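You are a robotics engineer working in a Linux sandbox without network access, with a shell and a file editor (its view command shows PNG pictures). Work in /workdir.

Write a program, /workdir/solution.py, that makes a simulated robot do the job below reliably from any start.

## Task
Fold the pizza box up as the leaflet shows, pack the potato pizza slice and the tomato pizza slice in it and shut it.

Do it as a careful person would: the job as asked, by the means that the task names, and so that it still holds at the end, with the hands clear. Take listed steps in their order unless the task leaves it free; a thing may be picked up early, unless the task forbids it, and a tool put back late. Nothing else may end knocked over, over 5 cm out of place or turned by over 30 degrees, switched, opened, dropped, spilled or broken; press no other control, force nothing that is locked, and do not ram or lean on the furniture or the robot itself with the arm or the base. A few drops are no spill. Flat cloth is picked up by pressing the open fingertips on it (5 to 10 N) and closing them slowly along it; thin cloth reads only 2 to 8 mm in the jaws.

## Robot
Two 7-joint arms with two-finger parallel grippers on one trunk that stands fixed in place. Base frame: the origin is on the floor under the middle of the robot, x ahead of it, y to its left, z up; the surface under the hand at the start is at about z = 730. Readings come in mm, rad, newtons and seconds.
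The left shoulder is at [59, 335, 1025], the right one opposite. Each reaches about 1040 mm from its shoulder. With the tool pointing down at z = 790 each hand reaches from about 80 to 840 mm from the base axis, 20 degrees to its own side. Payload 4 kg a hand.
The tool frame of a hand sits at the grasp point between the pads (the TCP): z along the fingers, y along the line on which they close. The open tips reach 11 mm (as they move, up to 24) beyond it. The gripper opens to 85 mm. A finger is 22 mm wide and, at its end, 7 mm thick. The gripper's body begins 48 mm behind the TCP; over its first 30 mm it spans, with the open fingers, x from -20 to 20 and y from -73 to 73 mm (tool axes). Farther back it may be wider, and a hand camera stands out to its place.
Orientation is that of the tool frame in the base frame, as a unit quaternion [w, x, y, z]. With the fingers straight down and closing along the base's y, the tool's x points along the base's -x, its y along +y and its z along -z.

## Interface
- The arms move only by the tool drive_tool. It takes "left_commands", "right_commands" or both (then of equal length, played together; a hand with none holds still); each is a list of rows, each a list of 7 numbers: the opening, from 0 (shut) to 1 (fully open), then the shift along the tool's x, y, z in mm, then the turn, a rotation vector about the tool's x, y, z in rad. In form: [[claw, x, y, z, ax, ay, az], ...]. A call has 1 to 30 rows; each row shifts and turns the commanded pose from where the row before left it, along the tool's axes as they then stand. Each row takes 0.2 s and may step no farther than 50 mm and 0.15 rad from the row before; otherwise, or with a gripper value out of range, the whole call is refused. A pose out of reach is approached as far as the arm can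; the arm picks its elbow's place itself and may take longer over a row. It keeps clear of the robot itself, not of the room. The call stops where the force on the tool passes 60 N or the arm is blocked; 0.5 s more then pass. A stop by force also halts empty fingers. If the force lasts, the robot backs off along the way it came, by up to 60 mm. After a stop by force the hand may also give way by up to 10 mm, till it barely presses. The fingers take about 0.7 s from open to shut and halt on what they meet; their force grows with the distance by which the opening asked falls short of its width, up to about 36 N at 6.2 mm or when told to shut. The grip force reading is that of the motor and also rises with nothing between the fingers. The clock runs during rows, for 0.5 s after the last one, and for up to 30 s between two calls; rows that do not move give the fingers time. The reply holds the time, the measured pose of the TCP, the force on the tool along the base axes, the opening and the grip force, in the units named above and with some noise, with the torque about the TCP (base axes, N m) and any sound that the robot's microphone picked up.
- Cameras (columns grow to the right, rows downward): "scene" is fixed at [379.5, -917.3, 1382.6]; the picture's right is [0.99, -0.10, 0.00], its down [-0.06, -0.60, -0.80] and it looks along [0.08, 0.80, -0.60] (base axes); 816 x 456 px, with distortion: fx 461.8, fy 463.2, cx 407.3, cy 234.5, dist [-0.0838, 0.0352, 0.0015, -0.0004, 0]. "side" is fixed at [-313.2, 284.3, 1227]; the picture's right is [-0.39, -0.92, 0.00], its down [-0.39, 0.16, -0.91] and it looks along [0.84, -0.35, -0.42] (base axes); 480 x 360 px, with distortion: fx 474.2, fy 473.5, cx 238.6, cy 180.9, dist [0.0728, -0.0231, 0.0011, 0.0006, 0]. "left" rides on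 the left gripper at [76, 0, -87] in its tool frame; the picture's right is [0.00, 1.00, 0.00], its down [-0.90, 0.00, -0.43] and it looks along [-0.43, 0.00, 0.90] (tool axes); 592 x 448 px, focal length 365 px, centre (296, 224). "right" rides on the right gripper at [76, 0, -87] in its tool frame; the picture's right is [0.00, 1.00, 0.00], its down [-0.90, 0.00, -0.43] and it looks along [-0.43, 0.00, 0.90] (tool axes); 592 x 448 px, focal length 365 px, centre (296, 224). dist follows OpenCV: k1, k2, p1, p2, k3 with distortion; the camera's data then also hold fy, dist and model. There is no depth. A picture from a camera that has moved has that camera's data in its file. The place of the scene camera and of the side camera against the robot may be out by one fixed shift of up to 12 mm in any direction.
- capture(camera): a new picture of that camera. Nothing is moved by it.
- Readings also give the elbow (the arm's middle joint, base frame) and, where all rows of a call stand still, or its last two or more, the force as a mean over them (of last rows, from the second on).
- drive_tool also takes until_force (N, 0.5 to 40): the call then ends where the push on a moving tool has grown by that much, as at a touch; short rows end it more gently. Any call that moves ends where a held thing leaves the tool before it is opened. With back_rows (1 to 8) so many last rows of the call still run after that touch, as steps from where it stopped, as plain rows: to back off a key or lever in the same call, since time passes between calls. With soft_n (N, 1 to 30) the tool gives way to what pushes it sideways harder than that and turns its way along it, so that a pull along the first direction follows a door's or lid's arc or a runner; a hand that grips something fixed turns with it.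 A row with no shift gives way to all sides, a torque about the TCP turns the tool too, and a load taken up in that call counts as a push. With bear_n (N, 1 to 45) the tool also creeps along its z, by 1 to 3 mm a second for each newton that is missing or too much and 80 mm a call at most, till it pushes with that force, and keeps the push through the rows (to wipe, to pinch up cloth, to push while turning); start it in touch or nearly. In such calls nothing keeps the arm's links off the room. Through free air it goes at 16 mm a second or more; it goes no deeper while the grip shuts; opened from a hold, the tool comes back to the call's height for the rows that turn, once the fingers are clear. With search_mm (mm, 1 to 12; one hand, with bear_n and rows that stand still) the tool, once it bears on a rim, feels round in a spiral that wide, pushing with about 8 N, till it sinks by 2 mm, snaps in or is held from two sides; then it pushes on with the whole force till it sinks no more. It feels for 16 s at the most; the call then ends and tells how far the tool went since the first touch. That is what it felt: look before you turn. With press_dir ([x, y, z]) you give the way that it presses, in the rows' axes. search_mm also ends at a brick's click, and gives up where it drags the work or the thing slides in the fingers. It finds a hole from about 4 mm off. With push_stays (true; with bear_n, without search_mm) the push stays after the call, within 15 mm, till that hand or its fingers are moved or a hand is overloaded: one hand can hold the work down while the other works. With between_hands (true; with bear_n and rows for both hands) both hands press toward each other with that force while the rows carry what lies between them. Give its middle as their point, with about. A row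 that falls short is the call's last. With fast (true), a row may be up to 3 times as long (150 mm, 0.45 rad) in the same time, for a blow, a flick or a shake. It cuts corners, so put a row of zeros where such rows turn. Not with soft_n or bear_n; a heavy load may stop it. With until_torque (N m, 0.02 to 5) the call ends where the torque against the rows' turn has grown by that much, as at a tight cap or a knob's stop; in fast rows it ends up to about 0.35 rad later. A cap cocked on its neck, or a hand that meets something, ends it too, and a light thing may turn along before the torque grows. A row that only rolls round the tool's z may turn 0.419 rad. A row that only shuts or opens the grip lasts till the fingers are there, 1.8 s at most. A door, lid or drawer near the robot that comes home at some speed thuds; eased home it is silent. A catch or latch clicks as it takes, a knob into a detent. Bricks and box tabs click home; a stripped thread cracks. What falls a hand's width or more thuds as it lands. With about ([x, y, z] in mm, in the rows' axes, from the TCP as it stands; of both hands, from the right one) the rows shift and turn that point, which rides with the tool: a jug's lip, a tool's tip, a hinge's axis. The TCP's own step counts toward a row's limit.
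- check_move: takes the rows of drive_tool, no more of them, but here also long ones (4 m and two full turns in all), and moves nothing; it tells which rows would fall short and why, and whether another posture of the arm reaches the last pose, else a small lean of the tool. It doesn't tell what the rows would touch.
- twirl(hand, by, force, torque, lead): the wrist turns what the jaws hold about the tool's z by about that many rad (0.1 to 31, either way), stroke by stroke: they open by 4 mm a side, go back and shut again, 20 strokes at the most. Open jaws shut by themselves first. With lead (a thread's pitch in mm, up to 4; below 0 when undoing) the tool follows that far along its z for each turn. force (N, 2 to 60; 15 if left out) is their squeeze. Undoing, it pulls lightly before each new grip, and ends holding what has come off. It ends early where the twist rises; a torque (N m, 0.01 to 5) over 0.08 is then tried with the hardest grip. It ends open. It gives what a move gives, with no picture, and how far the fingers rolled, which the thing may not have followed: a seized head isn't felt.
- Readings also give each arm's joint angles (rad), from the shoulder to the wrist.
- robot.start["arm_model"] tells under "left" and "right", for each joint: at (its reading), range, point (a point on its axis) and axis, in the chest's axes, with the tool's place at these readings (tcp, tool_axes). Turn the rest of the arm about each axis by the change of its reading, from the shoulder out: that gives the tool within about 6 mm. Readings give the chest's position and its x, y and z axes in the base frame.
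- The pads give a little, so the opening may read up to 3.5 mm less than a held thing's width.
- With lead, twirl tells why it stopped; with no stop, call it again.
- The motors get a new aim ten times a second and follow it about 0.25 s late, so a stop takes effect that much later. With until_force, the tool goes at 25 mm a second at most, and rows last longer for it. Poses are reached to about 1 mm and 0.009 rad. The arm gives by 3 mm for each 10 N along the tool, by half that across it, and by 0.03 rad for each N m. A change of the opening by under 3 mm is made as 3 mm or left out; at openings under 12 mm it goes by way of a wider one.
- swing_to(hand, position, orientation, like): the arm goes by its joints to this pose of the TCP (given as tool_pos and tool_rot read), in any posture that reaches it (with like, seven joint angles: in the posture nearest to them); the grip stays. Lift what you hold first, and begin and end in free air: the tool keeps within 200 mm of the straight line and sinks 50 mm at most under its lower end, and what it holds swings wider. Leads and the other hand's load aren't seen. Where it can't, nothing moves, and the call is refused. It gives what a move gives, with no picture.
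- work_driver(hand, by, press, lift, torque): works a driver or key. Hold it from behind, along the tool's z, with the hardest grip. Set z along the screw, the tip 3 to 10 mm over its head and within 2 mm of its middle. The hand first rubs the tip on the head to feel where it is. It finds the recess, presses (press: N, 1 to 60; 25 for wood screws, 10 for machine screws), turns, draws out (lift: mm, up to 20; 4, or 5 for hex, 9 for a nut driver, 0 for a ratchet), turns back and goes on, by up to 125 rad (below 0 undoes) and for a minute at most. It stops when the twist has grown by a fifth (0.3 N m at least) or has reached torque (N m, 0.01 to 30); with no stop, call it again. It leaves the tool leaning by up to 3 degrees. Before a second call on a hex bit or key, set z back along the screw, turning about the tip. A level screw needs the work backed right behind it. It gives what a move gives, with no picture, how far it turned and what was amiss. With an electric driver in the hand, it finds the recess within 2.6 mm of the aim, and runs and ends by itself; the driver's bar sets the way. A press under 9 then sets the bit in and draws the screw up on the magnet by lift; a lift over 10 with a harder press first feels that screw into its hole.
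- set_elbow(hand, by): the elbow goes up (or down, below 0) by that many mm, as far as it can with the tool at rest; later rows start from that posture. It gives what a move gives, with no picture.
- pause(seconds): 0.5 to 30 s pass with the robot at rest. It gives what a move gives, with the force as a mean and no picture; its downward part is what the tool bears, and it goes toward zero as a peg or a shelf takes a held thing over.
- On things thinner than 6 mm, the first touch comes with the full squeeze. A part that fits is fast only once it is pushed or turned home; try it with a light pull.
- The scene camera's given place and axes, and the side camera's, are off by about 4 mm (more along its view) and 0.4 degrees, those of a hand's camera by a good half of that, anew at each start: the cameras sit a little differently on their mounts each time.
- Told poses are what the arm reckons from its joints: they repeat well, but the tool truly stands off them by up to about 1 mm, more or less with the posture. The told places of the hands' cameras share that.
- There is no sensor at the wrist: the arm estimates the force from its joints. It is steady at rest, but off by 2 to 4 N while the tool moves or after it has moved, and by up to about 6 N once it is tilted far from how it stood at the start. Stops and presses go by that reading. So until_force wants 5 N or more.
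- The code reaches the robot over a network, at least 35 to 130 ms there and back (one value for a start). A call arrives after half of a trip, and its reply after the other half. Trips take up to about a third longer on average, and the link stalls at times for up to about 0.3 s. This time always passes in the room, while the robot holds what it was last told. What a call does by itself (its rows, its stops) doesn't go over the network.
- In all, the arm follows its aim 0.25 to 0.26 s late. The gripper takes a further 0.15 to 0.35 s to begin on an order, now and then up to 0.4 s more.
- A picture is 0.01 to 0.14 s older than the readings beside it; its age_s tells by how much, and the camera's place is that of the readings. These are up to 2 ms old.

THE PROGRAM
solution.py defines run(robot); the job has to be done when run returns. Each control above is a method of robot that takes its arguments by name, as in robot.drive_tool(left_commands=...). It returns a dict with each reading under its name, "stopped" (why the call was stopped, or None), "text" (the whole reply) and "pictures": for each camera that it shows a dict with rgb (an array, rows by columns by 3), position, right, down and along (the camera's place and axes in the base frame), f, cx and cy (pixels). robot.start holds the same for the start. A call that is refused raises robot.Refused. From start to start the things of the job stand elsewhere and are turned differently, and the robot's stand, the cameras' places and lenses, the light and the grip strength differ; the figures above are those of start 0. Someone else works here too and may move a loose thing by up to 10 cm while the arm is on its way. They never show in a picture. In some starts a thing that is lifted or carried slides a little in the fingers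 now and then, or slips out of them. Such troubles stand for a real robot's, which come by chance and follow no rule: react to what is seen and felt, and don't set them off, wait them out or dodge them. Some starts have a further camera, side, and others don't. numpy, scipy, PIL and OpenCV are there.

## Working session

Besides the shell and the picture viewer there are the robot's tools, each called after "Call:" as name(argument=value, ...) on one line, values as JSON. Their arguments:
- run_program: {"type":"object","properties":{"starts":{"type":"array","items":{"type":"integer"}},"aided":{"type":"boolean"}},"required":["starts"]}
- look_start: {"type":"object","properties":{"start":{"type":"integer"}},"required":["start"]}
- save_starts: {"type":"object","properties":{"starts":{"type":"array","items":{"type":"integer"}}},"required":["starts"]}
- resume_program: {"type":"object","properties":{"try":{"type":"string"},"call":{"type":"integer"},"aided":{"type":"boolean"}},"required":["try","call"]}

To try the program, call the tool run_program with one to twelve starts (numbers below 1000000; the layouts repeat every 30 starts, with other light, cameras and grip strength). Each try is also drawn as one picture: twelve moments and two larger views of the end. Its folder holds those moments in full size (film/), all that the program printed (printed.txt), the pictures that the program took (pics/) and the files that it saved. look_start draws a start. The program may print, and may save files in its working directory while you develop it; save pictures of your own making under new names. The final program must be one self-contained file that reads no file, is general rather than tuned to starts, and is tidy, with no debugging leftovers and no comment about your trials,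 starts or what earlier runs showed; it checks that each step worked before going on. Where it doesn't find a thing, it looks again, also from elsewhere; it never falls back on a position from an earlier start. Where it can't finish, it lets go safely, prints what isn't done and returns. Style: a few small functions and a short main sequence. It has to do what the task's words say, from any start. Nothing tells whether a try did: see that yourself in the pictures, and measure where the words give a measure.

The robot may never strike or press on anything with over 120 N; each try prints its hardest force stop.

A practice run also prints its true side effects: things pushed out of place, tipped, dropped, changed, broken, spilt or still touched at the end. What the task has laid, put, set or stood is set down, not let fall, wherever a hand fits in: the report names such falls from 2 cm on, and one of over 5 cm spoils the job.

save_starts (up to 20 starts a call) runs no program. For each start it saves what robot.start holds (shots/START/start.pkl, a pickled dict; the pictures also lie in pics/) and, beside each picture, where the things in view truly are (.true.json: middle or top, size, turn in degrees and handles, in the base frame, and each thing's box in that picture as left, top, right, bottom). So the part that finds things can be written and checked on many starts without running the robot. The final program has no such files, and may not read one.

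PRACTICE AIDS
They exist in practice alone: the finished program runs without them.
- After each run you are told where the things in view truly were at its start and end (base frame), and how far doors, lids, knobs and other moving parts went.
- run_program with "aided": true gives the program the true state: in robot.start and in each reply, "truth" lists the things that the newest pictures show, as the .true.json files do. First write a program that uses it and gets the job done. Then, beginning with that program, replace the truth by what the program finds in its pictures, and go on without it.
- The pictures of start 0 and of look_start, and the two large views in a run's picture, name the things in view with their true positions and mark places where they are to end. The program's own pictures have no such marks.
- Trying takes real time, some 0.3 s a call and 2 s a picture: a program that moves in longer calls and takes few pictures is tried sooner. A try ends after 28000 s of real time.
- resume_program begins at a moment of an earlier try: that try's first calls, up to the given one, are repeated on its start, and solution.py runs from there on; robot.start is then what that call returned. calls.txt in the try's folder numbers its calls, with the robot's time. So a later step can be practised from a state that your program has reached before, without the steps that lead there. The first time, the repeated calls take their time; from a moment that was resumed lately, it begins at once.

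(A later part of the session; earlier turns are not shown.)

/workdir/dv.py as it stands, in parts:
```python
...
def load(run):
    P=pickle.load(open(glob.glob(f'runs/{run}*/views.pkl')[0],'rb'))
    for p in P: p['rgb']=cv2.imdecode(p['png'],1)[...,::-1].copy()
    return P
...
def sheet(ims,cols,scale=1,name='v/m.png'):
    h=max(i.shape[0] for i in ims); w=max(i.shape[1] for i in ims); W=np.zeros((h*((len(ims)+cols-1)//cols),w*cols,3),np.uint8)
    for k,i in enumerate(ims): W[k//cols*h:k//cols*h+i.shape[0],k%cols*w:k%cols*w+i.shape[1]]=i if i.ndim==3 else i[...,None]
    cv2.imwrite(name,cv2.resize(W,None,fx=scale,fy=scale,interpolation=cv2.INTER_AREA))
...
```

Call:
run_program(starts=[62,65,71,75,76,77,78,79], aided=true)

```text
start 62: the program ran to its end; ended at 177 s after 103 calls; force stops 0; side effects: none; picture: runs/065_start62/film.png
truly, at the start (base frame, mm): pizza box middle [411.0, -180.0, 731.0], turned -156.0 degrees; potato pizza slice middle [416.0, 159.0, 754.0], turned 61.0 degrees; pizza box inside top [412.0, -181.0, 733.0], turned -156.0 degrees; tomato pizza slice middle [462.0, 236.0, 754.0], turned 56.0 degrees; small serving board middle [439.0, 198.0, 736.0], turned 59.0 degrees; pizza box left side middle [513.0, -134.0, 731.0], turned to 0.0 degrees (shut 90.0, open 0.0); pizza box left back ear middle [561.0, -240.0, 731.0], turned to 0.0 degrees (shut 90.0, open 0.0); pizza box back wall middle [459.0, -286.0, 731.0], turned to -0.0 degrees (shut 90.0, open 0.0); pizza box leaflet middle [758.0, -177.0, 863.0], turned -75.0 degrees; pizza box left front ear middle [464.0, -27.0, 731.0], turned to -0.0 degrees (shut 90.0, open 0.0); pizza box left lid wing middle [599.0, -349.0, 731.0], turned to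 0.0 degrees (shut 90.0, open 0.0); pizza box lid middle [505.0, -388.0, 731.0], turned to 0.0 degrees (shut 90.0, open 0.0); pizza box front wall middle [363.0, -73.0, 731.0], turned to -0.0 degrees (shut 90.0, open 0.0); pizza box right side middle [309.0, -226.0, 731.0], turned to 0.0 degrees (shut 90.0, open 0.0); pizza box right back ear middle [357.0, -332.0, 731.0], turned to 0.0 degrees (shut 90.0, open 0.0); pizza box inner wall middle [340.0, -22.0, 731.0], turned to 0.0 degrees (shut 90.0, open 0.0)
truly, at the end (base frame, mm): pizza box middle [411.0, -180.0, 731.0], turned -156.0 degrees; potato pizza slice middle [417.0, 163.0, 754.0], turned 66.0 degrees; pizza box inside top [412.0, -181.0, 733.0], turned -156.0 degrees; tomato pizza slice middle [463.0, 237.0, 754.0], turned 60.0 degrees; small serving board middle [439.0, 198.0, 736.0], turned 59.0 degrees; pizza box left front ear middle [464.0, -27.0, 731.0], turned to -0.0 degrees (shut 90.0, open 0.0); pizza box inner wall middle [340.0, -22.0, 731.0], turned to 0.0 degrees (shut 90.0, open 0.0); pizza box wall top middle [351.0, -48.0, 731.0], turned to -0.0 degrees (shut 90.0, open 0.0); pizza box front wall middle [363.0, -73.0, 731.0], turned to -0.0 degrees (shut 90.0, open 0.0); pizza box lid middle [505.0, -388.0, 731.0], turned to 0.0 degrees (shut 90.0, open 0.0); pizza box back wall middle [459.0, -286.0, 731.0], turned to -0.0 degrees (shut 90.0, open 0.0); pizza box right lid wing middle [414.0, -433.0, 731.0], turned to 0.0 degrees (shut 90.0, open 0.0); pizza box right back ear middle [357.0, -332.0, 731.0], turned to 0.0 degrees (shut 90.0, open 0.0); pizza box left lid wing middle [599.0, -349.0, 731.0], turned to 0.0 degrees (shut 90.0, open 0.0); pizza box left back ear middle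 [561.0, -240.0, 731.0], turned to 0.0 degrees (shut 90.0, open 0.0); pizza box lid flap middle [549.0, -485.0, 731.0], turned to 0.0 degrees (shut 90.0, open 0.0)
truly, parts that move: pizza box left side turns from 90 (shut) to 0 (open) degrees: 0 at the start, 0 to 0 on the way, 0 at the end; pizza box left back ear turns from 90 (shut) to 0 (open) degrees: 0 at the start, 0 to 0 on the way, 0 at the end; pizza box back wall turns from 90 (shut) to 0 (open) degrees: -0 at the start, -0 to -0 on the way, -0 at the end; pizza box left front ear turns from 90 (shut) to 0 (open) degrees: -0 at the start, -0 to -0 on the way, -0 at the end; pizza box left lid wing turns from 90 (shut) to 0 (open) degrees: 0 at the start, 0 to 0 on the way, 0 at the end; pizza box lid turns from 90 (shut) to 0 (open) degrees: 0 at the start, 0 to 0 on the way, 0 at the end; pizza box front wall turns from 90 (shut) to 0 (open) degrees: -0 at the start, -0 to -0 on the way, -0 at the end; pizza box right side turns from 90 (shut) to 0 (open) degrees: 0 at the start, 0 to 0 on the way, 0 at the end

start 65: the program ran to its end; ended at 143 s after 69 calls; force stops 0; side effects: pizza slice broken; pizza slice broken; pizza slice was dropped, not set down; potato pizza slice was let fall 6 cm into its place; picture: runs/065_start65/film.png
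truly, at the start (base frame, mm): pizza box middle [438.0, -254.0, 731.0], turned 144.0 degrees; potato pizza slice middle [558.0, 90.0, 754.0], turned -56.0 degrees; pizza box inside top [437.0, -255.0, 733.0], turned 144.0 degrees; tomato pizza slice middle [606.0, 14.0, 754.0], turned -61.0 degrees; pizza box left side middle [529.0, -319.0, 731.0], turned to -0.0 degrees (shut 90.0, open 0.0); pizza box left back ear middle [461.0, -413.0, 731.0], turned to 0.0 degrees (shut 90.0, open 0.0); pizza box back wall middle [370.0, -349.0, 731.0], turned to -0.0 degrees (shut 90.0, open 0.0); pizza box left front ear middle [597.0, -223.0, 731.0], turned to -0.0 degrees (shut 90.0, open 0.0); pizza box front wall middle [506.0, -159.0, 731.0], turned to -0.0 degrees (shut 90.0, open 0.0); pizza box wall top middle [522.0, -136.0, 731.0], turned to -0.0 degrees (shut 90.0, open 0.0); pizza box left lid wing middle [386.0, -502.0, 731.0], turned to 0.0 degrees (shut 90.0, open 0.0); pizza box right side middle [347.0, -189.0, 731.0], turned to 0.0 degrees (shut 90.0, open 0.0); pizza box lid middle [305.0, -440.0, 731.0], turned to 0.0 degrees (shut 90.0, open 0.0); pizza box right back ear middle [279.0, -284.0, 731.0], turned to 0.0 degrees (shut 90.0, open 0.0); pizza box inner wall middle [538.0, -113.0, 731.0], turned to 0.0 degrees (shut 90.0, open 0.0); pizza box leaflet middle [803.0, -300.0, 863.0], turned -88.0 degrees
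truly, at the end (base frame, mm): pizza box middle [438.0, -254.0, 731.0], turned 144.0 degrees; potato pizza slice middle [578.0, 63.0, 752.0], turned -59.0 degrees; pizza box inside top [437.0, -255.0, 733.0], turned 144.0 degrees; tomato pizza slice middle [603.0, 18.0, 752.0], turned -59.0 degrees; small serving board middle [582.0, 51.0, 736.0], turned -58.0 degrees; pizza box inner wall middle [538.0, -113.0, 731.0], turned to 0.0 degrees (shut 90.0, open 0.0); pizza box wall top middle [522.0, -136.0, 731.0], turned to -0.0 degrees (shut 90.0, open 0.0); pizza box front wall middle [506.0, -159.0, 731.0], turned to -0.0 degrees (shut 90.0, open 0.0); pizza box right front ear middle [415.0, -94.0, 731.0], turned to -0.0 degrees (shut 90.0, open 0.0); pizza box left front ear middle [597.0, -223.0, 731.0], turned to -0.0 degrees (shut 90.0, open 0.0); pizza box right side middle [347.0, -189.0, 731.0], turned to 0.0 degrees (shut 90.0, open 0.0); pizza box left back ear middle [461.0, -413.0, 731.0], turned to 0.0 degrees (shut 90.0, open 0.0); pizza box left side middle [529.0, -319.0, 731.0], turned to -0.0 degrees (shut 90.0, open 0.0); pizza box back wall middle [370.0, -349.0, 731.0], turned to -0.0 degrees (shut 90.0, open 0.0); pizza box leaflet middle [803.0, -300.0, 863.0], turned -88.0 degrees; pizza box left lid wing middle [386.0, -502.0, 731.0], turned to 0.0 degrees (shut 90.0, open 0.0)
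truly, parts that move: pizza box left side turns from 90 (shut) to 0 (open) degrees: -0 at the start, -0 to -0 on the way, -0 at the end; pizza box left back ear turns from 90 (shut) to 0 (open) degrees: 0 at the start, 0 to 0 on the way, 0 at the end; pizza box back wall turns from 90 (shut) to 0 (open) degrees: -0 at the start, -0 to -0 on the way, -0 at the end; pizza box left front ear turns from 90 (shut) to 0 (open) degrees: -0 at the start, -0 to -0 on the way, -0 at the end; pizza box front wall turns from 90 (shut) to 0 (open) degrees: -0 at the start, -0 to -0 on the way, -0 at the end; pizza box wall top turns from 90 (shut) to 0 (open) degrees: -0 at the start, -0 to -0 on the way, -0 at the end; pizza box left lid wing turns from 90 (shut) to 0 (open) degrees: 0 at the start, 0 to 0 on the way, 0 at the end; pizza box right side turns from 90 (shut) to 0 (open) degrees: 0 at the start, 0 to 0 on the way, 0 at the end

start 71: the program ran to its end; ended at 191 s after 105 calls; force stops 0; side effects: none; picture: runs/065_start71/film.png
truly, at the start (base frame, mm): pizza box middle [505.0, 9.0, 731.0], turned 139.0 degrees; potato pizza slice middle [655.0, 275.0, 754.0], turned 163.0 degrees; pizza box inside top [504.0, 8.0, 733.0], turned 139.0 degrees; tomato pizza slice middle [570.0, 303.0, 754.0], turned 158.0 degrees; pizza box back wall middle [428.0, -79.0, 731.0], turned to -0.0 degrees (shut 90.0, open 0.0); pizza box left back ear middle [513.0, -151.0, 731.0], turned to 0.0 degrees (shut 90.0, open 0.0); pizza box right back ear middle [345.0, -5.0, 731.0], turned to 0.0 degrees (shut 90.0, open 0.0); pizza box left side middle [589.0, -64.0, 731.0], turned to -0.0 degrees (shut 90.0, open 0.0); pizza box right side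 middle [421.0, 83.0, 731.0], turned to 0.0 degrees (shut 90.0, open 0.0); pizza box lid middle [355.0, -163.0, 731.0], turned to 0.0 degrees (shut 90.0, open 0.0); small serving board middle [613.0, 289.0, 736.0], turned 161.0 degrees; pizza box left lid wing middle [430.0, -232.0, 731.0], turned to 0.0 degrees (shut 90.0, open 0.0); pizza box right lid wing middle [276.0, -99.0, 731.0], turned to 0.0 degrees (shut 90.0, open 0.0); pizza box front wall middle [582.0, 98.0, 731.0], turned to -0.0 degrees (shut 90.0, open 0.0); pizza box left front ear middle [666.0, 25.0, 731.0], turned to -0.0 degrees (shut 90.0, open 0.0); pizza box wall top middle [600.0, 119.0, 731.0], turned to -0.0 degrees (shut 90.0, open 0.0)
truly, at the end (base frame, mm): pizza box middle [505.0, 9.0, 731.0], turned 139.0 degrees; potato pizza slice middle [652.0, 277.0, 754.0], turned 165.0 degrees; pizza box inside top [504.0, 8.0, 733.0], turned 139.0 degrees; tomato pizza slice middle [574.0, 304.0, 754.0], turned 159.0 degrees; small serving board middle [613.0, 289.0, 736.0], turned 161.0 degrees; pizza box right front ear middle [498.0, 171.0, 731.0], turned to -0.0 degrees (shut 90.0, open 0.0); pizza box inner wall middle [619.0, 140.0, 731.0], turned to 0.0 degrees (shut 90.0, open 0.0); pizza box wall top middle [600.0, 119.0, 731.0], turned to -0.0 degrees (shut 90.0, open 0.0); pizza box front wall middle [582.0, 98.0, 731.0], turned to -0.0 degrees (shut 90.0, open 0.0); pizza box right side middle [421.0, 83.0, 731.0], turned to 0.0 degrees (shut 90.0, open 0.0); pizza box left front ear middle [666.0, 25.0, 731.0], turned to -0.0 degrees (shut 90.0, open 0.0); pizza box left lid wing middle [430.0, -232.0, 731.0], turned to 0.0 degrees (shut 90.0, open 0.0); pizza box left side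 middle [589.0, -64.0, 731.0], turned to -0.0 degrees (shut 90.0, open 0.0); pizza box right back ear middle [345.0, -5.0, 731.0], turned to 0.0 degrees (shut 90.0, open 0.0); pizza box left back ear middle [513.0, -151.0, 731.0], turned to 0.0 degrees (shut 90.0, open 0.0); pizza box lid flap middle [285.0, -244.0, 731.0], turned to 0.0 degrees (shut 90.0, open 0.0)
truly, parts that move: pizza box back wall turns from 90 (shut) to 0 (open) degrees: -0 at the start, -0 to -0 on the way, -0 at the end; pizza box left back ear turns from 90 (shut) to 0 (open) degrees: 0 at the start, 0 to 0 on the way, 0 at the end; pizza box right back ear turns from 90 (shut) to 0 (open) degrees: 0 at the start, 0 to 0 on the way, 0 at the end; pizza box left side turns from 90 (shut) to 0 (open) degrees: -0 at the start, -0 to -0 on the way, -0 at the end; pizza box right side turns from 90 (shut) to 0 (open) degrees: 0 at the start, 0 to 0 on the way, 0 at the end; pizza box lid turns from 90 (shut) to 0 (open) degrees: 0 at the start, 0 to 0 on the way, 0 at the end; pizza box left lid wing turns from 90 (shut) to 0 (open) degrees: 0 at the start, 0 to 0 on the way, 0 at the end; pizza box right lid wing turns from 90 (shut) to 0 (open) degrees: 0 at the start, 0 to 0 on the way, 0 at the end

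start 75: the program ran to its end; ended at 183 s after 110 calls; force stops 0; side effects: none; picture: runs/065_start75/film.png
truly, at the start (base frame, mm): pizza box middle [394.0, -208.0, 731.0], turned 176.0 degrees; potato pizza slice middle [379.0, 197.0, 754.0], turned -126.0 degrees; pizza box inside top [393.0, -209.0, 733.0], turned 176.0 degrees; tomato pizza slice middle [323.0, 127.0, 754.0], turned -131.0 degrees; pizza box leaflet middle [701.0, -255.0, 863.0], turned -75.0 degrees; pizza box left back ear middle [498.0, -331.0, 731.0], turned to 0.0 degrees (shut 90.0, open 0.0); pizza box left side middle [505.0, -215.0, 731.0], turned to 0.0 degrees (shut 90.0, open 0.0); pizza box inner wall middle [404.0, -35.0, 731.0], turned to 0.0 degrees (shut 90.0, open 0.0); pizza box left front ear middle [512.0, -97.0, 731.0], turned to -0.0 degrees (shut 90.0, open 0.0); pizza box left lid wing middle [481.0, -445.0, 731.0], turned to 0.0 degrees (shut 90.0, open 0.0); small serving board middle [351.0, 162.0, 736.0], turned -128.0 degrees; pizza box back wall middle [386.0, -324.0, 731.0], turned to -0.0 degrees (shut 90.0, open 0.0); pizza box wall top middle [402.0, -63.0, 731.0], turned to -0.0 degrees (shut 90.0, open 0.0); pizza box front wall middle [401.0, -91.0, 731.0], turned to -0.0 degrees (shut 90.0, open 0.0); pizza box lid middle [380.0, -436.0, 731.0], turned to 0.0 degrees (shut 90.0, open 0.0); pizza box right back ear middle [275.0, -317.0, 731.0], turned to 0.0 degrees (shut 90.0, open 0.0)
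truly, at the end (base frame, mm): pizza box middle [394.0, -208.0, 731.0], turned 176.0 degrees; potato pizza slice middle [378.0, 196.0, 754.0], turned -121.0 degrees; pizza box inside top [393.0, -209.0, 733.0], turned 176.0 degrees; tomato pizza slice middle [326.0, 129.0, 754.0], turned -132.0 degrees; small serving board middle [351.0, 162.0, 736.0], turned -128.0 degrees; pizza box inner wall middle [404.0, -35.0, 731.0], turned to 0.0 degrees (shut 90.0, open 0.0); pizza box wall top middle [402.0, -63.0, 731.0], turned to -0.0 degrees (shut 90.0, open 0.0); pizza box right front ear middle [289.0, -84.0, 731.0], turned to -0.0 degrees (shut 90.0, open 0.0); pizza box front wall middle [401.0, -91.0, 731.0], turned to -0.0 degrees (shut 90.0, open 0.0); pizza box left front ear middle [512.0, -97.0, 731.0], turned to -0.0 degrees (shut 90.0, open 0.0); pizza box right side middle [282.0, -201.0, 731.0], turned to 0.0 degrees (shut 90.0, open 0.0); pizza box left back ear middle [498.0, -331.0, 731.0], turned to 0.0 degrees (shut 90.0, open 0.0); pizza box back wall middle [386.0, -324.0, 731.0], turned to -0.0 degrees (shut 90.0, open 0.0); pizza box leaflet middle [701.0, -255.0, 863.0], turned -75.0 degrees; pizza box left lid wing middle [481.0, -445.0, 731.0], turned to 0.0 degrees (shut 90.0, open 0.0); pizza box lid middle [380.0, -436.0, 731.0], turned to 0.0 degrees (shut 90.0, open 0.0)
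truly, parts that move: pizza box left back ear turns from 90 (shut) to 0 (open) degrees: 0 at the start, 0 to 0 on the way, 0 at the end; pizza box left side turns from 90 (shut) to 0 (open) degrees: 0 at the start, 0 to 0 on the way, 0 at the end; pizza box inner wall turns from 90 (shut) to 0 (open) degrees: 0 at the start, 0 to 0 on the way, 0 at the end; pizza box left front ear turns from 90 (shut) to 0 (open) degrees: -0 at the start, -0 to -0 on the way, -0 at the end; pizza box left lid wing turns from 90 (shut) to 0 (open) degrees: 0 at the start, 0 to 0 on the way, 0 at the end; pizza box back wall turns from 90 (shut) to 0 (open) degrees: -0 at the start, -0 to -0 on the way, -0 at the end; pizza box wall top turns from 90 (shut) to 0 (open) degrees: -0 at the start, -0 to -0 on the way, -0 at the end; pizza box front wall turns from 90 (shut) to 0 (open) degrees: -0 at the start, -0 to -0 on the way, -0 at the end

start 76: the program ran to its end; ended at 165 s after 86 calls; force stops 0; side effects: pizza slice broken; pizza slice broken; picture: runs/065_start76/film.png
truly, at the start (base frame, mm): pizza box middle [359.0, -224.0, 731.0], turned -157.0 degrees; potato pizza slice middle [598.0, 166.0, 754.0], turned 168.0 degrees; pizza box inside top [359.0, -226.0, 733.0], turned -157.0 degrees; tomato pizza slice middle [511.0, 188.0, 754.0], turned 163.0 degrees; pizza box left back ear middle [507.0, -287.0, 731.0], turned to 0.0 degrees (shut 90.0, open 0.0); pizza box leaflet middle [726.0, -257.0, 863.0], turned -98.0 degrees; pizza box left lid wing middle [544.0, -397.0, 731.0], turned to 0.0 degrees (shut 90.0, open 0.0); pizza box back wall middle [405.0, -331.0, 731.0], turned to -0.0 degrees (shut 90.0, open 0.0); pizza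 box lid middle [449.0, -434.0, 731.0], turned to 0.0 degrees (shut 90.0, open 0.0); pizza box left side middle [461.0, -180.0, 731.0], turned to 0.0 degrees (shut 90.0, open 0.0); small serving board middle [554.0, 177.0, 736.0], turned 166.0 degrees; pizza box lid flap middle [491.0, -532.0, 731.0], turned to 0.0 degrees (shut 90.0, open 0.0); pizza box right back ear middle [302.0, -375.0, 731.0], turned to 0.0 degrees (shut 90.0, open 0.0); pizza box right lid wing middle [357.0, -477.0, 731.0], turned to 0.0 degrees (shut 90.0, open 0.0); pizza box left front ear middle [415.0, -72.0, 731.0], turned to -0.0 degrees (shut 90.0, open 0.0); pizza box right side middle [256.0, -268.0, 731.0], turned to 0.0 degrees (shut 90.0, open 0.0)
truly, at the end (base frame, mm): pizza box middle [359.0, -224.0, 731.0], turned -157.0 degrees; potato pizza slice middle [553.0, 183.0, 748.0], turned 168.0 degrees; pizza box inside top [359.0, -226.0, 733.0], turned -157.0 degrees; tomato pizza slice middle [518.0, 193.0, 760.0], turned 168.0 degrees; small serving board middle [552.0, 178.0, 736.0], turned 166.0 degrees; pizza box left front ear middle [415.0, -72.0, 731.0], turned to -0.0 degrees (shut 90.0, open 0.0); pizza box back wall middle [405.0, -331.0, 731.0], turned to -0.0 degrees (shut 90.0, open 0.0); pizza box left back ear middle [507.0, -287.0, 731.0], turned to 0.0 degrees (shut 90.0, open 0.0); pizza box lid middle [449.0, -434.0, 731.0], turned to 0.0 degrees (shut 90.0, open 0.0); pizza box left lid wing middle [544.0, -397.0, 731.0], turned to 0.0 degrees (shut 90.0, open 0.0); pizza box inner wall middle [290.0, -65.0, 731.0], turned to 0.0 degrees (shut 90.0, open 0.0); pizza box wall top middle [301.0, -91.0, 731.0], turned to -0.0 degrees (shut 90.0, open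 0.0); pizza box leaflet middle [726.0, -257.0, 863.0], turned -98.0 degrees; pizza box right back ear middle [302.0, -375.0, 731.0], turned to 0.0 degrees (shut 90.0, open 0.0); pizza box left side middle [461.0, -180.0, 731.0], turned to 0.0 degrees (shut 90.0, open 0.0); pizza box right lid wing middle [357.0, -477.0, 731.0], turned to 0.0 degrees (shut 90.0, open 0.0)
truly, parts that move: pizza box left back ear turns from 90 (shut) to 0 (open) degrees: 0 at the start, 0 to 0 on the way, 0 at the end; pizza box left lid wing turns from 90 (shut) to 0 (open) degrees: 0 at the start, 0 to 0 on the way, 0 at the end; pizza box back wall turns from 90 (shut) to 0 (open) degrees: -0 at the start, -0 to -0 on the way, -0 at the end; pizza box lid turns from 90 (shut) to 0 (open) degrees: 0 at the start, 0 to 0 on the way, 0 at the end; pizza box left side turns from 90 (shut) to 0 (open) degrees: 0 at the start, 0 to 0 on the way, 0 at the end; pizza box lid flap turns from 90 (shut) to 0 (open) degrees: 0 at the start, 0 to 0 on the way, 0 at the end; pizza box right back ear turns from 90 (shut) to 0 (open) degrees: 0 at the start, 0 to 0 on the way, 0 at the end; pizza box right lid wing turns from 90 (shut) to 0 (open) degrees: 0 at the start, 0 to 0 on the way, 0 at the end

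start 77: the program ran to its end; ended at 165 s after 96 calls; force stops 0; side effects: none; picture: runs/065_start77/film.png
truly, at the start (base frame, mm): pizza box middle [422.0, -81.0, 731.0], turned 165.0 degrees; potato pizza slice middle [474.0, 309.0, 754.0], turned -158.0 degrees; pizza box inside top [422.0, -83.0, 733.0], turned 165.0 degrees; tomato pizza slice middle [390.0, 278.0, 754.0], turned -163.0 degrees; small serving board middle [432.0, 293.0, 736.0], turned -160.0 degrees; pizza box back wall middle [392.0, -194.0, 731.0], turned to -0.0 degrees (shut 90.0, open 0.0); pizza box left side middle [530.0, -110.0, 731.0], turned to 0.0 degrees (shut 90.0, open 0.0); pizza box left back ear middle [500.0, -222.0, 731.0], turned to 0.0 degrees (shut 90.0, open 0.0); pizza box leaflet middle [703.0, -110.0, 863.0], turned -86.0 degrees; pizza box inner wall middle [466.0, 86.0, 731.0], turned to 0.0 degrees (shut 90.0, open 0.0); pizza box right side middle [314.0, -53.0, 731.0], turned to 0.0 degrees (shut 90.0, open 0.0); pizza box front wall middle [452.0, 32.0, 731.0], turned to -0.0 degrees (shut 90.0, open 0.0); pizza box right back ear middle [285.0, -165.0, 731.0], turned to 0.0 degrees (shut 90.0, open 0.0); pizza box left front ear middle [560.0, 4.0, 731.0], turned to -0.0 degrees (shut 90.0, open 0.0); pizza box wall top middle [459.0, 59.0, 731.0], turned to -0.0 degrees (shut 90.0, open 0.0); pizza box lid middle [364.0, -302.0, 731.0], turned to 0.0 degrees (shut 90.0, open 0.0)
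truly, at the end (base frame, mm): pizza box middle [422.0, -81.0, 731.0], turned 165.0 degrees; potato pizza slice middle [474.0, 309.0, 754.0], turned -157.0 degrees; pizza box inside top [422.0, -83.0, 733.0], turned 165.0 degrees; tomato pizza slice middle [394.0, 279.0, 754.0], turned -165.0 degrees; small serving board middle [432.0, 293.0, 736.0], turned -160.0 degrees; pizza box inner wall middle [466.0, 86.0, 731.0], turned to 0.0 degrees (shut 90.0, open 0.0); pizza box right front ear middle [344.0, 61.0, 731.0], turned to -0.0 degrees (shut 90.0, open 0.0); pizza box wall top middle [459.0, 59.0, 731.0], turned to -0.0 degrees (shut 90.0, open 0.0); pizza box front wall middle [452.0, 32.0, 731.0], turned to -0.0 degrees (shut 90.0, open 0.0); pizza box left front ear middle [560.0, 4.0, 731.0], turned to -0.0 degrees (shut 90.0, open 0.0); pizza box left lid wing middle [461.0, -331.0, 731.0], turned to 0.0 degrees (shut 90.0, open 0.0); pizza box right side middle [314.0, -53.0, 731.0], turned to 0.0 degrees (shut 90.0, open 0.0); pizza box lid middle [364.0, -302.0, 731.0], turned to 0.0 degrees (shut 90.0, open 0.0); pizza box left back ear middle [500.0, -222.0, 731.0], turned to 0.0 degrees (shut 90.0, open 0.0); pizza box lid flap middle [336.0, -405.0, 731.0], turned to 0.0 degrees (shut 90.0, open 0.0); pizza box back wall middle [392.0, -194.0, 731.0], turned to -0.0 degrees (shut 90.0, open 0.0)
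truly, parts that move: pizza box back wall turns from 90 (shut) to 0 (open) degrees: -0 at the start, -0 to -0 on the way, -0 at the end; pizza box left side turns from 90 (shut) to 0 (open) degrees: 0 at the start, 0 to 0 on the way, 0 at the end; pizza box left back ear turns from 90 (shut) to 0 (open) degrees: 0 at the start, 0 to 0 on the way, 0 at the end; pizza box inner wall turns from 90 (shut) to 0 (open) degrees: 0 at the start, 0 to 0 on the way, 0 at the end; pizza box right side turns from 90 (shut) to 0 (open) degrees: 0 at the start, 0 to 0 on the way, 0 at the end; pizza box front wall turns from 90 (shut) to 0 (open) degrees: -0 at the start, -0 to -0 on the way, -0 at the end; pizza box right back ear turns from 90 (shut) to 0 (open) degrees: 0 at the start, 0 to 0 on the way, 0 at the end; pizza box left front ear turns from 90 (shut) to 0 (open) degrees: -0 at the start, -0 to -0 on the way, -0 at the end

start 78: the program ran to its end; ended at 168 s after 96 calls; force stops 0; side effects: none; picture: runs/065_start78/film.png
truly, at the start (base frame, mm): pizza box middle [440.0, -202.0, 731.0], turned 153.0 degrees; potato pizza slice middle [494.0, 188.0, 754.0], turned -118.0 degrees; pizza box inside top [439.0, -204.0, 733.0], turned 153.0 degrees; tomato pizza slice middle [449.0, 110.0, 754.0], turned -123.0 degrees; small serving board middle [472.0, 149.0, 736.0], turned -120.0 degrees; pizza box left side middle [540.0, -253.0, 731.0], turned to 0.0 degrees (shut 90.0, open 0.0); pizza box left back ear middle [487.0, -356.0, 731.0], turned to 0.0 degrees (shut 90.0, open 0.0); pizza box back wall middle [387.0, -307.0, 731.0], turned to -0.0 degrees (shut 90.0, open 0.0); pizza box left front ear middle [592.0, -147.0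, 731.0], turned to -0.0 degrees (shut 90.0, open 0.0); pizza box front wall middle [492.0, -98.0, 731.0], turned to -0.0 degrees (shut 90.0, open 0.0); pizza box leaflet middle [742.0, -213.0, 863.0], turned -111.0 degrees; pizza box right side middle [340.0, -152.0, 731.0], turned to 0.0 degrees (shut 90.0, open 0.0); pizza box wall top middle [505.0, -73.0, 731.0], turned to -0.0 degrees (shut 90.0, open 0.0); pizza box right back ear middle [288.0, -256.0, 731.0], turned to 0.0 degrees (shut 90.0, open 0.0); pizza box inner wall middle [517.0, -48.0, 731.0], turned to 0.0 degrees (shut 90.0, open 0.0); pizza box left lid wing middle [427.0, -455.0, 731.0], turned to 0.0 degrees (shut 90.0, open 0.0)
truly, at the end (base frame, mm): pizza box middle [440.0, -202.0, 731.0], turned 153.0 degrees; potato pizza slice middle [494.0, 186.0, 754.0], turned -117.0 degrees; pizza box inside top [439.0, -204.0, 733.0], turned 153.0 degrees; tomato pizza slice middle [451.0, 110.0, 754.0], turned -123.0 degrees; small serving board middle [472.0, 149.0, 736.0], turned -120.0 degrees; pizza box right front ear middle [393.0, -47.0, 731.0], turned to -0.0 degrees (shut 90.0, open 0.0); pizza box inner wall middle [517.0, -48.0, 731.0], turned to 0.0 degrees (shut 90.0, open 0.0); pizza box wall top middle [505.0, -73.0, 731.0], turned to -0.0 degrees (shut 90.0, open 0.0); pizza box front wall middle [492.0, -98.0, 731.0], turned to -0.0 degrees (shut 90.0, open 0.0); pizza box right side middle [340.0, -152.0, 731.0], turned to 0.0 degrees (shut 90.0, open 0.0); pizza box left front ear middle [592.0, -147.0, 731.0], turned to -0.0 degrees (shut 90.0, open 0.0); pizza box left back ear middle [487.0, -356.0, 731.0], turned to 0.0 degrees (shut 90.0, open 0.0); pizza box back wall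 middle [387.0, -307.0, 731.0], turned to -0.0 degrees (shut 90.0, open 0.0); pizza box left lid wing middle [427.0, -455.0, 731.0], turned to 0.0 degrees (shut 90.0, open 0.0); pizza box left side middle [540.0, -253.0, 731.0], turned to 0.0 degrees (shut 90.0, open 0.0); pizza box lid middle [337.0, -407.0, 731.0], turned to 0.0 degrees (shut 90.0, open 0.0)
truly, parts that move: pizza box left side turns from 90 (shut) to 0 (open) degrees: 0 at the start, 0 to 0 on the way, 0 at the end; pizza box left back ear turns from 90 (shut) to 0 (open) degrees: 0 at the start, 0 to 0 on the way, 0 at the end; pizza box back wall turns from 90 (shut) to 0 (open) degrees: -0 at the start, -0 to -0 on the way, -0 at the end; pizza box left front ear turns from 90 (shut) to 0 (open) degrees: -0 at the start, -0 to -0 on the way, -0 at the end; pizza box front wall turns from 90 (shut) to 0 (open) degrees: -0 at the start, -0 to -0 on the way, -0 at the end; pizza box right side turns from 90 (shut) to 0 (open) degrees: 0 at the start, 0 to 0 on the way, 0 at the end; pizza box wall top turns from 90 (shut) to 0 (open) degrees: -0 at the start, -0 to -0 on the way, -0 at the end; pizza box right back ear turns from 90 (shut) to 0 (open) degrees: 0 at the start, 0 to 0 on the way, 0 at the end

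start 79: the program ran to its end; ended at 177 s after 102 calls; force stops 0; side effects: none; picture: runs/065_start79/film.png
truly, at the start (base frame, mm): pizza box middle [390.0, -151.0, 731.0], turned 172.0 degrees; potato pizza slice middle [475.0, 126.0, 754.0], turned 112.0 degrees; pizza box inside top [390.0, -152.0, 733.0], turned 172.0 degrees; tomato pizza slice middle [444.0, 211.0, 754.0], turned 107.0 degrees; pizza box left side middle [501.0, -167.0, 731.0], turned to 0.0 degrees (shut 90.0, open 0.0); pizza box leaflet middle [658.0, -316.0, 863.0], turned -84.0 degrees; small serving board middle [459.0, 168.0, 736.0], turned 110.0 degrees; pizza box left back ear middle [484.0, -282.0, 731.0], turned to 0.0 degrees (shut 90.0, open 0.0); pizza box back wall middle [373.0, -266.0, 731.0], turned to -0.0 degrees (shut 90.0, open 0.0); pizza box left front ear middle [518.0, -51.0, 731.0], turned to -0.0 degrees (shut 90.0, open 0.0); pizza box front wall middle [407.0, -35.0, 731.0], turned to -0.0 degrees (shut 90.0, open 0.0); pizza box left lid wing middle [457.0, -394.0, 731.0], turned to 0.0 degrees (shut 90.0, open 0.0); pizza box wall top middle [411.0, -7.0, 731.0], turned to -0.0 degrees (shut 90.0, open 0.0); pizza box inner wall middle [415.0, 21.0, 731.0], turned to 0.0 degrees (shut 90.0, open 0.0); pizza box lid middle [357.0, -376.0, 731.0], turned to 0.0 degrees (shut 90.0, open 0.0); pizza box right side middle [280.0, -134.0, 731.0], turned to 0.0 degrees (shut 90.0, open 0.0)
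truly, at the end (base frame, mm): pizza box middle [390.0, -151.0, 731.0], turned 172.0 degrees; potato pizza slice middle [473.0, 126.0, 754.0], turned 108.0 degrees; pizza box inside top [390.0, -152.0, 733.0], turned 172.0 degrees; tomato pizza slice middle [445.0, 211.0, 754.0], turned 108.0 degrees; small serving board middle [459.0, 168.0, 736.0], turned 110.0 degrees; pizza box inner wall middle [415.0, 21.0, 731.0], turned to 0.0 degrees (shut 90.0, open 0.0); pizza box wall top middle [411.0, -7.0, 731.0], turned to -0.0 degrees (shut 90.0, open 0.0); pizza box front wall middle [407.0, -35.0, 731.0], turned to -0.0 degrees (shut 90.0, open 0.0); pizza box left front ear middle [518.0, -51.0, 731.0], turned to -0.0 degrees (shut 90.0, open 0.0); pizza box right front ear middle [297.0, -18.0, 731.0], turned to -0.0 degrees (shut 90.0, open 0.0); pizza box leaflet middle [658.0, -316.0, 863.0], turned -84.0 degrees; pizza box left lid wing middle [457.0, -394.0, 731.0], turned to 0.0 degrees (shut 90.0, open 0.0); pizza box left back ear middle [484.0, -282.0, 731.0], turned to 0.0 degrees (shut 90.0, open 0.0); pizza box lid middle [357.0, -376.0, 731.0], turned to 0.0 degrees (shut 90.0, open 0.0); pizza box back wall middle [373.0, -266.0, 731.0], turned to -0.0 degrees (shut 90.0, open 0.0); pizza box left side middle [501.0, -167.0, 731.0], turned to 0.0 degrees (shut 90.0, open 0.0)
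truly, parts that move: pizza box left side turns from 90 (shut) to 0 (open) degrees: 0 at the start, 0 to 0 on the way, 0 at the end; pizza box left back ear turns from 90 (shut) to 0 (open) degrees: 0 at the start, 0 to 0 on the way, 0 at the end; pizza box back wall turns from 90 (shut) to 0 (open) degrees: -0 at the start, -0 to -0 on the way, -0 at the end; pizza box left front ear turns from 90 (shut) to 0 (open) degrees: -0 at the start, -0 to -0 on the way, -0 at the end; pizza box front wall turns from 90 (shut) to 0 (open) degrees: -0 at the start, -0 to -0 on the way, -0 at the end; pizza box left lid wing turns from 90 (shut) to 0 (open) degrees: 0 at the start, 0 to 0 on the way, 0 at the end; pizza box wall top turns from 90 (shut) to 0 (open) degrees: -0 at the start, -0 to -0 on the way, -0 at the end; pizza box inner wall turns from 90 (shut) to 0 (open) degrees: 0 at the start, 0 to 0 on the way, 0 at the end
```

```bash
cd /workdir && for d in runs/065*; do echo "$d: $(grep -E '^##|^== find' $d/log.txt | sed -E 's/== find pic ([0-9]+) call [0-9]+ (\S+) (\w+) at \S+ err/\3\1:\2/; s/## (\w+)( True)?( False)? pic ([0-9]+) score (\S+) dz (\S+) g (\S+) w \S+ rel (\S+) tilt (\S+)/[\1\3 \5 g\7 \8 t\9]/' | tr '\n' ' ')"; done
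```

```text
runs/065_start62: pot9:0.78 -1,-2,-2,2 pot10:0.67 -1,-2,-2,2 [lifted 0.43 g2.2 -3,-0,-5 t1] [away 0.44 g1.8 -2,-0,-5 t1] [back 0.45 g2.0 -3,0,-4 t1] tom14:0.75 1,-2,-8,1 tom15:0.75 0,0,-2,1 [lifted 0.57 g2.4 0,-0,3 t0] [away 0.52 g2.8 1,-0,2 t0] [back 0.59 g2.9 1,0,2 t1] pot19:0.74 -2,-3,-2,3 pot20:0.61 -2,-3,-2,3 [lifted 0.44 g3.4 -1,-0,2 t0] [away 0.38 g3.0 -1,-1,2 t1] [back 0.41 g3.2 -2,0,3 t0] [empty 0.21 g0.1 -2,1,-51 t0] tom25:0.74 -1,0,-2,0 tom26:0.73 -0,-1,-2,3 [lifted 0.58 g2.6 -0,0,2 t0] [away 0.51 g3.0 -1,0,2 t0] [back 0.57 g2.6 -1,0,3 t0] [empty 0.20 g0.1 -2,0,-51 t0] 
runs/065_start65: pot9:0.76 0,0,-2,2 pot10:0.54 0,0,-2,2 [lifted 0.35 g1.4 0,1,4 t0] [away 0.37 g1.2 -1,1,5 t0] [back 0.35 g1.1 -1,1,4 t0] tom15:0.39 25,28,-8,-53 tom16:0.46 -5,4,-8,-2 ## moved pot17:0.70 0,-1,-2,2 pot18:0.48 0,-1,-2,2 [lifted 0.26 g2.4 1,1,-6 t1] [away 0.30 g2.5 0,1,-6 t1] [back 0.26 g2.8 0,1,-6 t1] [empty 0.27 g0.1 0,2,-52 t0] tom23:0.40 -3,1,-12,-1 tom24:0.60 -3,1,-6,-1 [lifted False 0.24 g0.1 3,-1,-54 t0] 
runs/065_start71: pot9:0.61 6,-1,-8,2 pot10:0.58 4,-2,-2,2 [lifted 0.43 g1.7 3,0,3 t0] [away 0.40 g0.7 3,0,4 t0] [back 0.41 g1.4 3,0,4 t0] tom16:0.48 2,-1,-2,1 tom17:0.59 -2,1,-2,1 [lifted 0.47 g3.0 -1,0,4 t0] [away 0.51 g2.9 -1,-0,4 t0] [back 0.46 g3.0 -1,0,3 t1] pot21:0.60 6,-2,-8,1 pot22:0.56 8,-1,-8,1 [lifted 0.34 g2.0 8,0,8 t2] [away 0.34 g1.8 8,0,9 t2] [back 0.32 g2.2 9,-0,9 t2] [empty 0.24 g0.0 9,1,-51 t0] tom27:0.47 2,-0,-2,0 tom28:0.59 -1,3,-2,0 [lifted 0.51 g0.8 -0,-0,3 t0] [away 0.52 g1.4 -1,-0,3 t0] [back 0.49 g1.1 -0,0,3 t1] [empty 0.18 g0.2 0,0,-52 t0] 
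runs/065_start75: pot9:0.85 -1,0,-2,3 pot10:0.69 -1,0,-2,3 [lifted 0.47 g0.7 2,-0,1 t1] [away 0.39 g0.6 2,-0,1 t1] [back 0.48 g0.8 2,0,2 t0] tom19:0.82 0,1,-2,-1 tom20:0.71 0,1,-2,-1 [lifted 0.55 g1.5 1,1,4 t0] [away 0.54 g0.8 1,-0,3 t0] [back 0.55 g1.0 1,1,3 t0] pot27:0.81 -1,-1,-2,3 pot28:0.65 -1,-1,-2,3 [lifted 0.44 g2.2 1,1,3 t0] [away 0.41 g2.5 0,0,2 t0] [back 0.44 g1.8 1,0,2 t0] [empty 0.25 g0.1 1,-0,-51 t0] tom33:0.82 1,1,-2,0 tom34:0.71 1,1,-2,0 [lifted 0.56 g1.4 -0,0,3 t0] [away 0.55 g1.1 0,0,3 t0] [back 0.55 g1.5 -1,-0,3 t0] [empty 0.25 g0.1 -0,0,-51 t0] 
runs/065_start76: pot9:0.65 0,-2,-2,0 pot10:0.57 2,-2,-2,0 [lifted 0.40 g2.0 4,0,3 t0] [away 0.43 g2.0 3,0,3 t0] [back 0.40 g2.5 3,0,3 t0] tom14:0.49 -0,1,4,-1 tom15:0.63 2,2,-2,-1 [lifted 0.49 g2.6 1,-0,2 t0] [away 0.47 g2.6 1,0,-1 t0] [back 0.48 g1.9 2,1,-1 t0] pot19:0.39 3,-6,-11,-1 pot20:0.55 1,-2,-5,0 TILT 1 [lifted False 0.23 g0.1 6,-16,-57 t1] tom23:0.57 5,-3,-26,-1 TILT 28 tom24:0.41 2,-2,-20,-4 TILT 28 [lifted 0.27 g3.7 2,1,6 t26] [away 0.28 g4.1 2,1,7 t26] [back 0.28 g4.3 3,1,7 t26] [empty 0.23 g0.1 2,7,-45 t25] 
runs/065_start77: pot9:0.63 5,-0,-8,2 pot10:0.50 4,1,-2,2 [lifted 0.41 g3.0 4,1,3 t0] [away 0.43 g2.7 5,-0,3 t1] [back 0.41 g2.7 4,0,3 t0] tom14:0.63 -1,2,-2,-2 tom15:0.68 -1,2,-2,-2 [lifted 0.49 g2.3 -2,1,2 t0] [away 0.47 g2.0 -1,1,2 t0] [back 0.47 g2.0 -2,1,2 t1] pot19:0.63 4,1,-8,2 pot20:0.52 5,-0,-8,2 [lifted 0.38 g2.9 5,0,8 t0] [away 0.39 g2.8 6,-0,9 t0] [back 0.40 g2.6 6,1,8 t0] [empty 0.22 g0.0 5,-1,-51 t0] tom25:0.64 -0,2,-2,-1 tom26:0.68 -0,2,-2,-1 [lifted 0.46 g1.5 -1,0,3 t0] [away 0.48 g1.9 0,0,2 t0] [back 0.48 g2.6 -0,-0,2 t1] [empty 0.18 g0.0 -1,-1,-51 t0] 
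runs/065_start78: pot9:0.67 3,-1,-2,1 pot10:0.51 1,-2,-2,1 [lifted 0.37 g2.2 -0,1,3 t0] [away 0.38 g1.7 -1,0,4 t1] [back 0.36 g1.4 -0,0,3 t0] tom14:0.82 1,1,-2,0 tom15:0.71 1,1,-2,0 [lifted 0.60 g1.8 0,1,2 t0] [away 0.57 g2.5 0,1,3 t0] [back 0.58 g1.8 -0,1,3 t0] pot19:0.62 4,0,4,0 pot20:0.53 1,-2,-2,0 [lifted 0.36 g1.9 -0,1,3 t0] [away 0.37 g1.8 -1,-0,3 t0] [back 0.35 g2.5 -0,1,2 t0] [empty 0.24 g0.1 -0,2,-51 t0] tom25:0.81 0,0,-2,0 tom26:0.72 0,0,-2,0 [lifted 0.59 g2.2 0,0,3 t0] [away 0.58 g1.7 -0,-0,3 t1] [back 0.59 g1.7 0,0,4 t0] [empty 0.19 g0.1 0,1,-52 t0] 
runs/065_start79: pot9:0.81 1,-0,-2,-1 pot10:0.65 5,-0,-8,-1 [lifted 0.44 g2.9 5,1,8 t0] [away 0.42 g3.6 5,0,8 t0] [back 0.43 g2.8 5,1,8 t0] tom14:0.52 0,1,-2,1 tom15:0.69 0,1,-2,1 [lifted 0.56 g2.9 -1,0,3 t0] [away 0.52 g2.4 -1,0,2 t0] [back 0.56 g1.6 -0,1,2 t0] pot19:0.77 1,-0,-2,0 pot20:0.63 5,0,-8,-3 [lifted 0.45 g0.8 6,0,7 t3] [away 0.40 g0.5 6,1,8 t3] [back 0.42 g0.6 6,0,7 t3] [empty 0.21 g0.1 3,1,-52 t0] tom30:0.51 0,1,-2,0 tom31:0.66 0,1,-2,0 [lifted 0.53 g2.9 0,0,2 t0] [away 0.51 g2.8 -0,1,2 t0] [back 0.53 g2.5 0,0,2 t0] [empty 0.26 g0.1 1,1,-52 t0] 
```

```bash
cd /workdir && sed -n '/== slices/,$p' runs/065_start76/log.txt | cut -c1-110 | sed 's/ | .*//' | head -75 | paste - - | column -t -s$'\t' | cut -c1-200; python3 - <<'P'
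from dv import *
P=load('065_start76')
for i in range(8,len(P)):
    T=P[i]['truth']; print(i,P[i]['by'],*[(T[n]['centre'],T[n]['yaw'],T[n]['tilt']) for n in ('potato pizza slice','tomato pizza slice','small serving board')])
sheet([P[i]['rgb'][...,::-1] for i in (8,9,10,13,14,18,19,20,22)],3,0.8)
P
```

```text
8 from_near ([598.0, 166.0, 754.0], 168.0, 0) ([511.0, 188.0, 754.0], 163.0, 0) ([554.0, 177.0, 736.0], 166.0, 0)
9 pick ([598.0, 166.0, 754.0], 168.0, 0) ([511.0, 188.0, 754.0], 163.0, 0) ([554.0, 177.0, 736.0], 166.0, 0)
10 _hs ([597.0, 167.0, 809.0], 168.0, 0) ([511.0, 188.0, 754.0], 163.0, 0) ([554.0, 177.0, 736.0], 166.0, 0)
11 _hs ([455.0, -66.0, 809.0], 168.0, 0) ([511.0, 188.0, 754.0], 163.0, 0) ([554.0, 177.0, 736.0], 166.0, 0)
12 _hs ([596.0, 167.0, 809.0], 168.0, 0) ([511.0, 188.0, 754.0], 163.0, 0) ([554.0, 177.0, 736.0], 166.0, 0)
13 from_near ([598.0, 167.0, 754.0], 168.0, 0) ([511.0, 188.0, 754.0], 163.0, 0) ([554.0, 177.0, 736.0], 166.0, 0)
14 pick ([598.0, 167.0, 754.0], 168.0, 0) ([511.0, 188.0, 754.0], 163.0, 0) ([554.0, 177.0, 736.0], 166.0, 0)
15 _hs ([598.0, 167.0, 754.0], 168.0, 0) ([513.0, 187.0, 809.0], 162.0, 0) ([554.0, 177.0, 736.0], 166.0, 0)
16 _hs ([598.0, 167.0, 754.0], 168.0, 0) ([421.0, -59.0, 805.0], 162.0, 0) ([554.0, 177.0, 736.0], 166.0, 0)
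17 _hs ([598.0, 167.0, 754.0], 168.0, 0) ([511.0, 188.0, 806.0], 162.0, 0) ([554.0, 177.0, 736.0], 166.0, 0)
18 from_near ([542.0, 182.0, 751.0], 169.0, 0) ([495.0, 193.0, 764.0], 169.0, 25) ([554.0, 177.0, 736.0], 166.0, 0)
19 pick ([544.0, 181.0, 751.0], 168.0, 1) ([496.0, 193.0, 762.0], 168.0, 23) ([554.0, 177.0, 736.0], 166.0, 0)
20 holding ([559.0, 183.0, 748.0], 169.0, 1) ([526.0, 192.0, 761.0], 169.0, 28) ([552.0, 178.0, 736.0], 166.0, 0)
21 _hs ([559.0, 183.0, 748.0], 169.0, 1) ([526.0, 192.0, 761.0], 169.0, 28) ([552.0, 178.0, 736.0], 166.0, 0)
22 from_near ([559.0, 183.0, 748.0], 169.0, 1) ([526.0, 192.0, 761.0], 169.0, 28) ([552.0, 178.0, 736.0], 166.0, 0)
23 pick ([559.0, 183.0, 748.0], 169.0, 1) ([526.0, 192.0, 761.0], 169.0, 28) ([552.0, 178.0, 736.0], 166.0, 0)
24 _hs ([552.0, 184.0, 748.0], 169.0, 1) ([523.0, 192.0, 813.0], 169.0, 26) ([552.0, 178.0, 736.0], 166.0, 0)
25 _hs ([552.0, 184.0, 748.0], 169.0, 1) ([426.0, -56.0, 813.0], 169.0, 26) ([552.0, 178.0, 736.0], 166.0, 0)
26 _hs ([552.0, 184.0, 748.0], 169.0, 1) ([522.0, 193.0, 813.0], 169.0, 26) ([552.0, 178.0, 736.0], 166.0, 0)
27 _hs ([553.0, 183.0, 748.0], 168.0, 1) ([518.0, 193.0, 760.0], 168.0, 25) ([552.0, 178.0, 736.0], 166.0, 0)bash: column: command not found
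```

View /workdir/v/m.png

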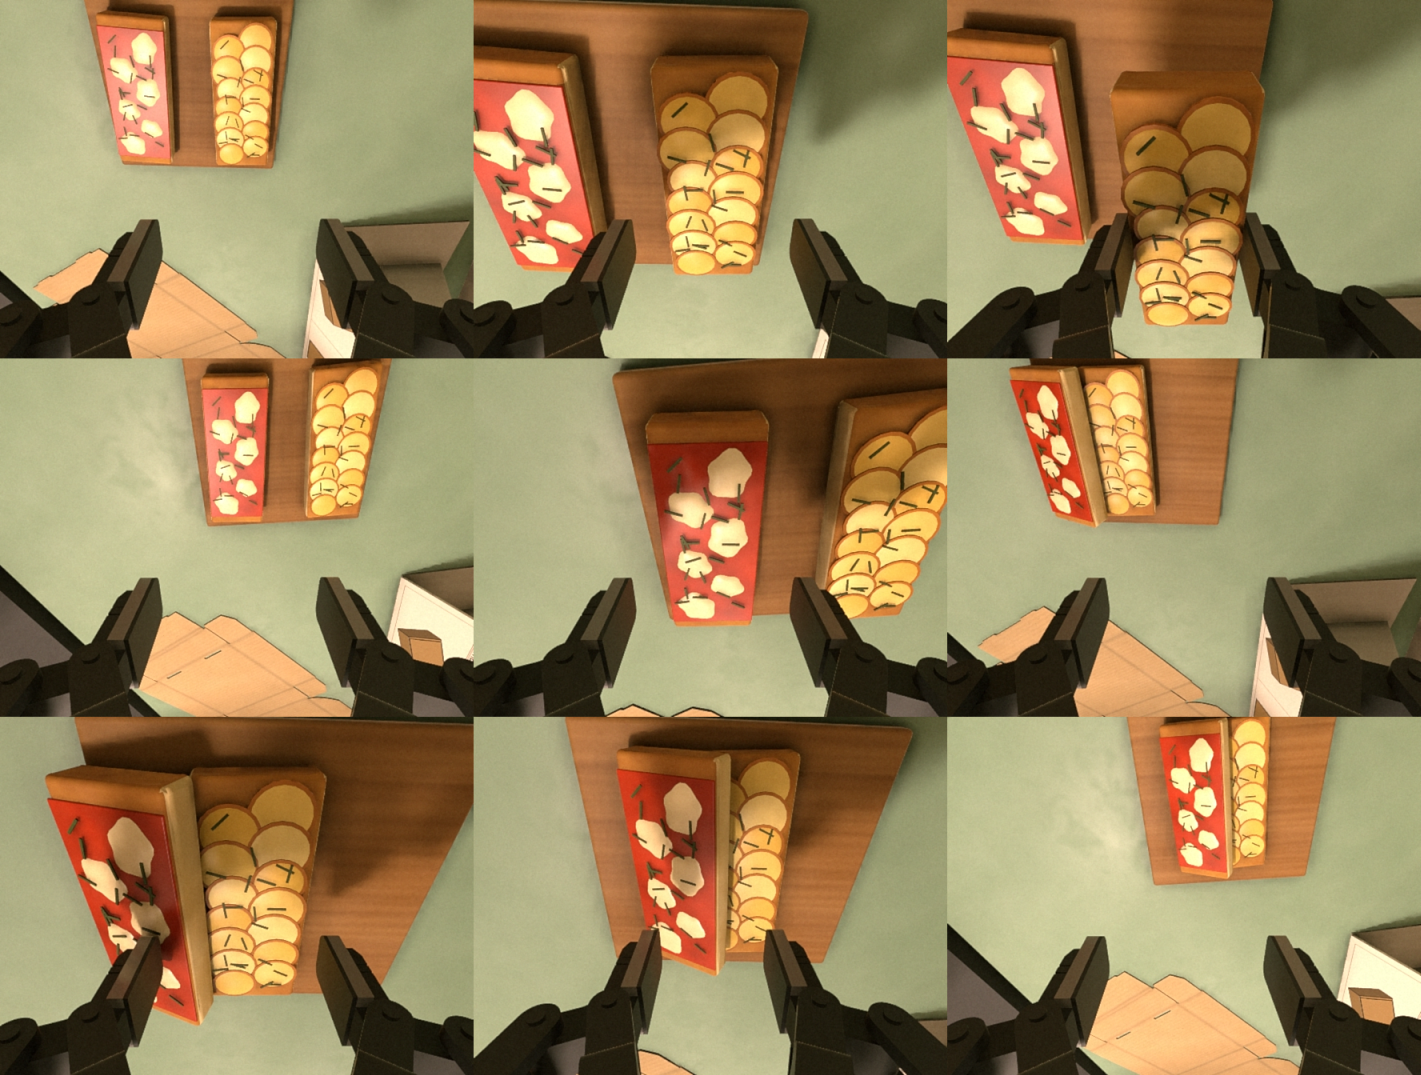

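```bash
cd /workdir && sed -n '/## back pic 17/,/pic 20/p' runs/065_start76/log.txt | sed 's/ | .*//' | cut -c1-130; echo; sed -n '/## back pic 1[0-9]/,/pic 17/p' runs/065_start65/log.txt | sed 's/ | .*//' | cut -c1-130 | head -20; grep -n "" runs/065_start76/calls.txt | sed -n 50,60p | cut -c1-150
```

```text
## back pic 17 score 0.48 dz -3 g 1.9 w 46.4 rel 2,1,-1 tilt 0
[92] set_down:3 L(-303,-315,77) w46.4 g2.2
[94] set_down:7 L(-302,-315,42) e(0,1,2) F(0,-0,5) w46.7 g3.6
[95] set_down:7 L(-304,-314,32) e(-1,1,5) F(1,1,9) w46.7 g2.7
[95] set_down:7 L(-304,-314,29) e(-1,1,7) F(1,-1,12) w47.4 g3.8
[99] set_down:9 L(-302,-316,131) w57.6 g0.1
[100] from_near:1 L(-371,-262,190) w68.5
== find pic 19 call 56 0.39 pot at 536,180,22,258 err 3,-6,-11,-1
[108] pick:3 L(-322,-299,49) w68.8
== find pic 20 call 58 0.55 pot at 542,180,28,258 err 1,-2,-5,0 TILT 1

## back pic 12 score 0.35 dz 0 g 1.1 w 46.4 rel -1,1,4 tilt 0
[71] from_near:1 L(21,-313,189) w68.4
== find pic 15 call 33 0.39 tom at 614,50,28,156 err 25,28,-8,-53
[78] pick:3 L(33,-349,54) w68.4
== find pic 16 call 35 0.46 tom at 600,14,28,27 err -5,4,-8,-2
## moved
[83] from_near:1 L(104,-348,189) w68.4
== find pic 17 call 37 0.70 pot at 578,62,34,213 err 0,-1,-2,2
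50:50 92.0 s drive_tool
51:51 93.6 s drive_tool
52:52 94.6 s drive_tool
53:53 95.3 s drive_tool
54:54 99.0 s drive_tool
55:55 100.2 s drive_tool
56:56 100.3 s capture
57:57 108.0 s drive_tool
58:58 108.0 s capture
59:59 112.5 s drive_tool
60:60 114.5 s drive_tool
```

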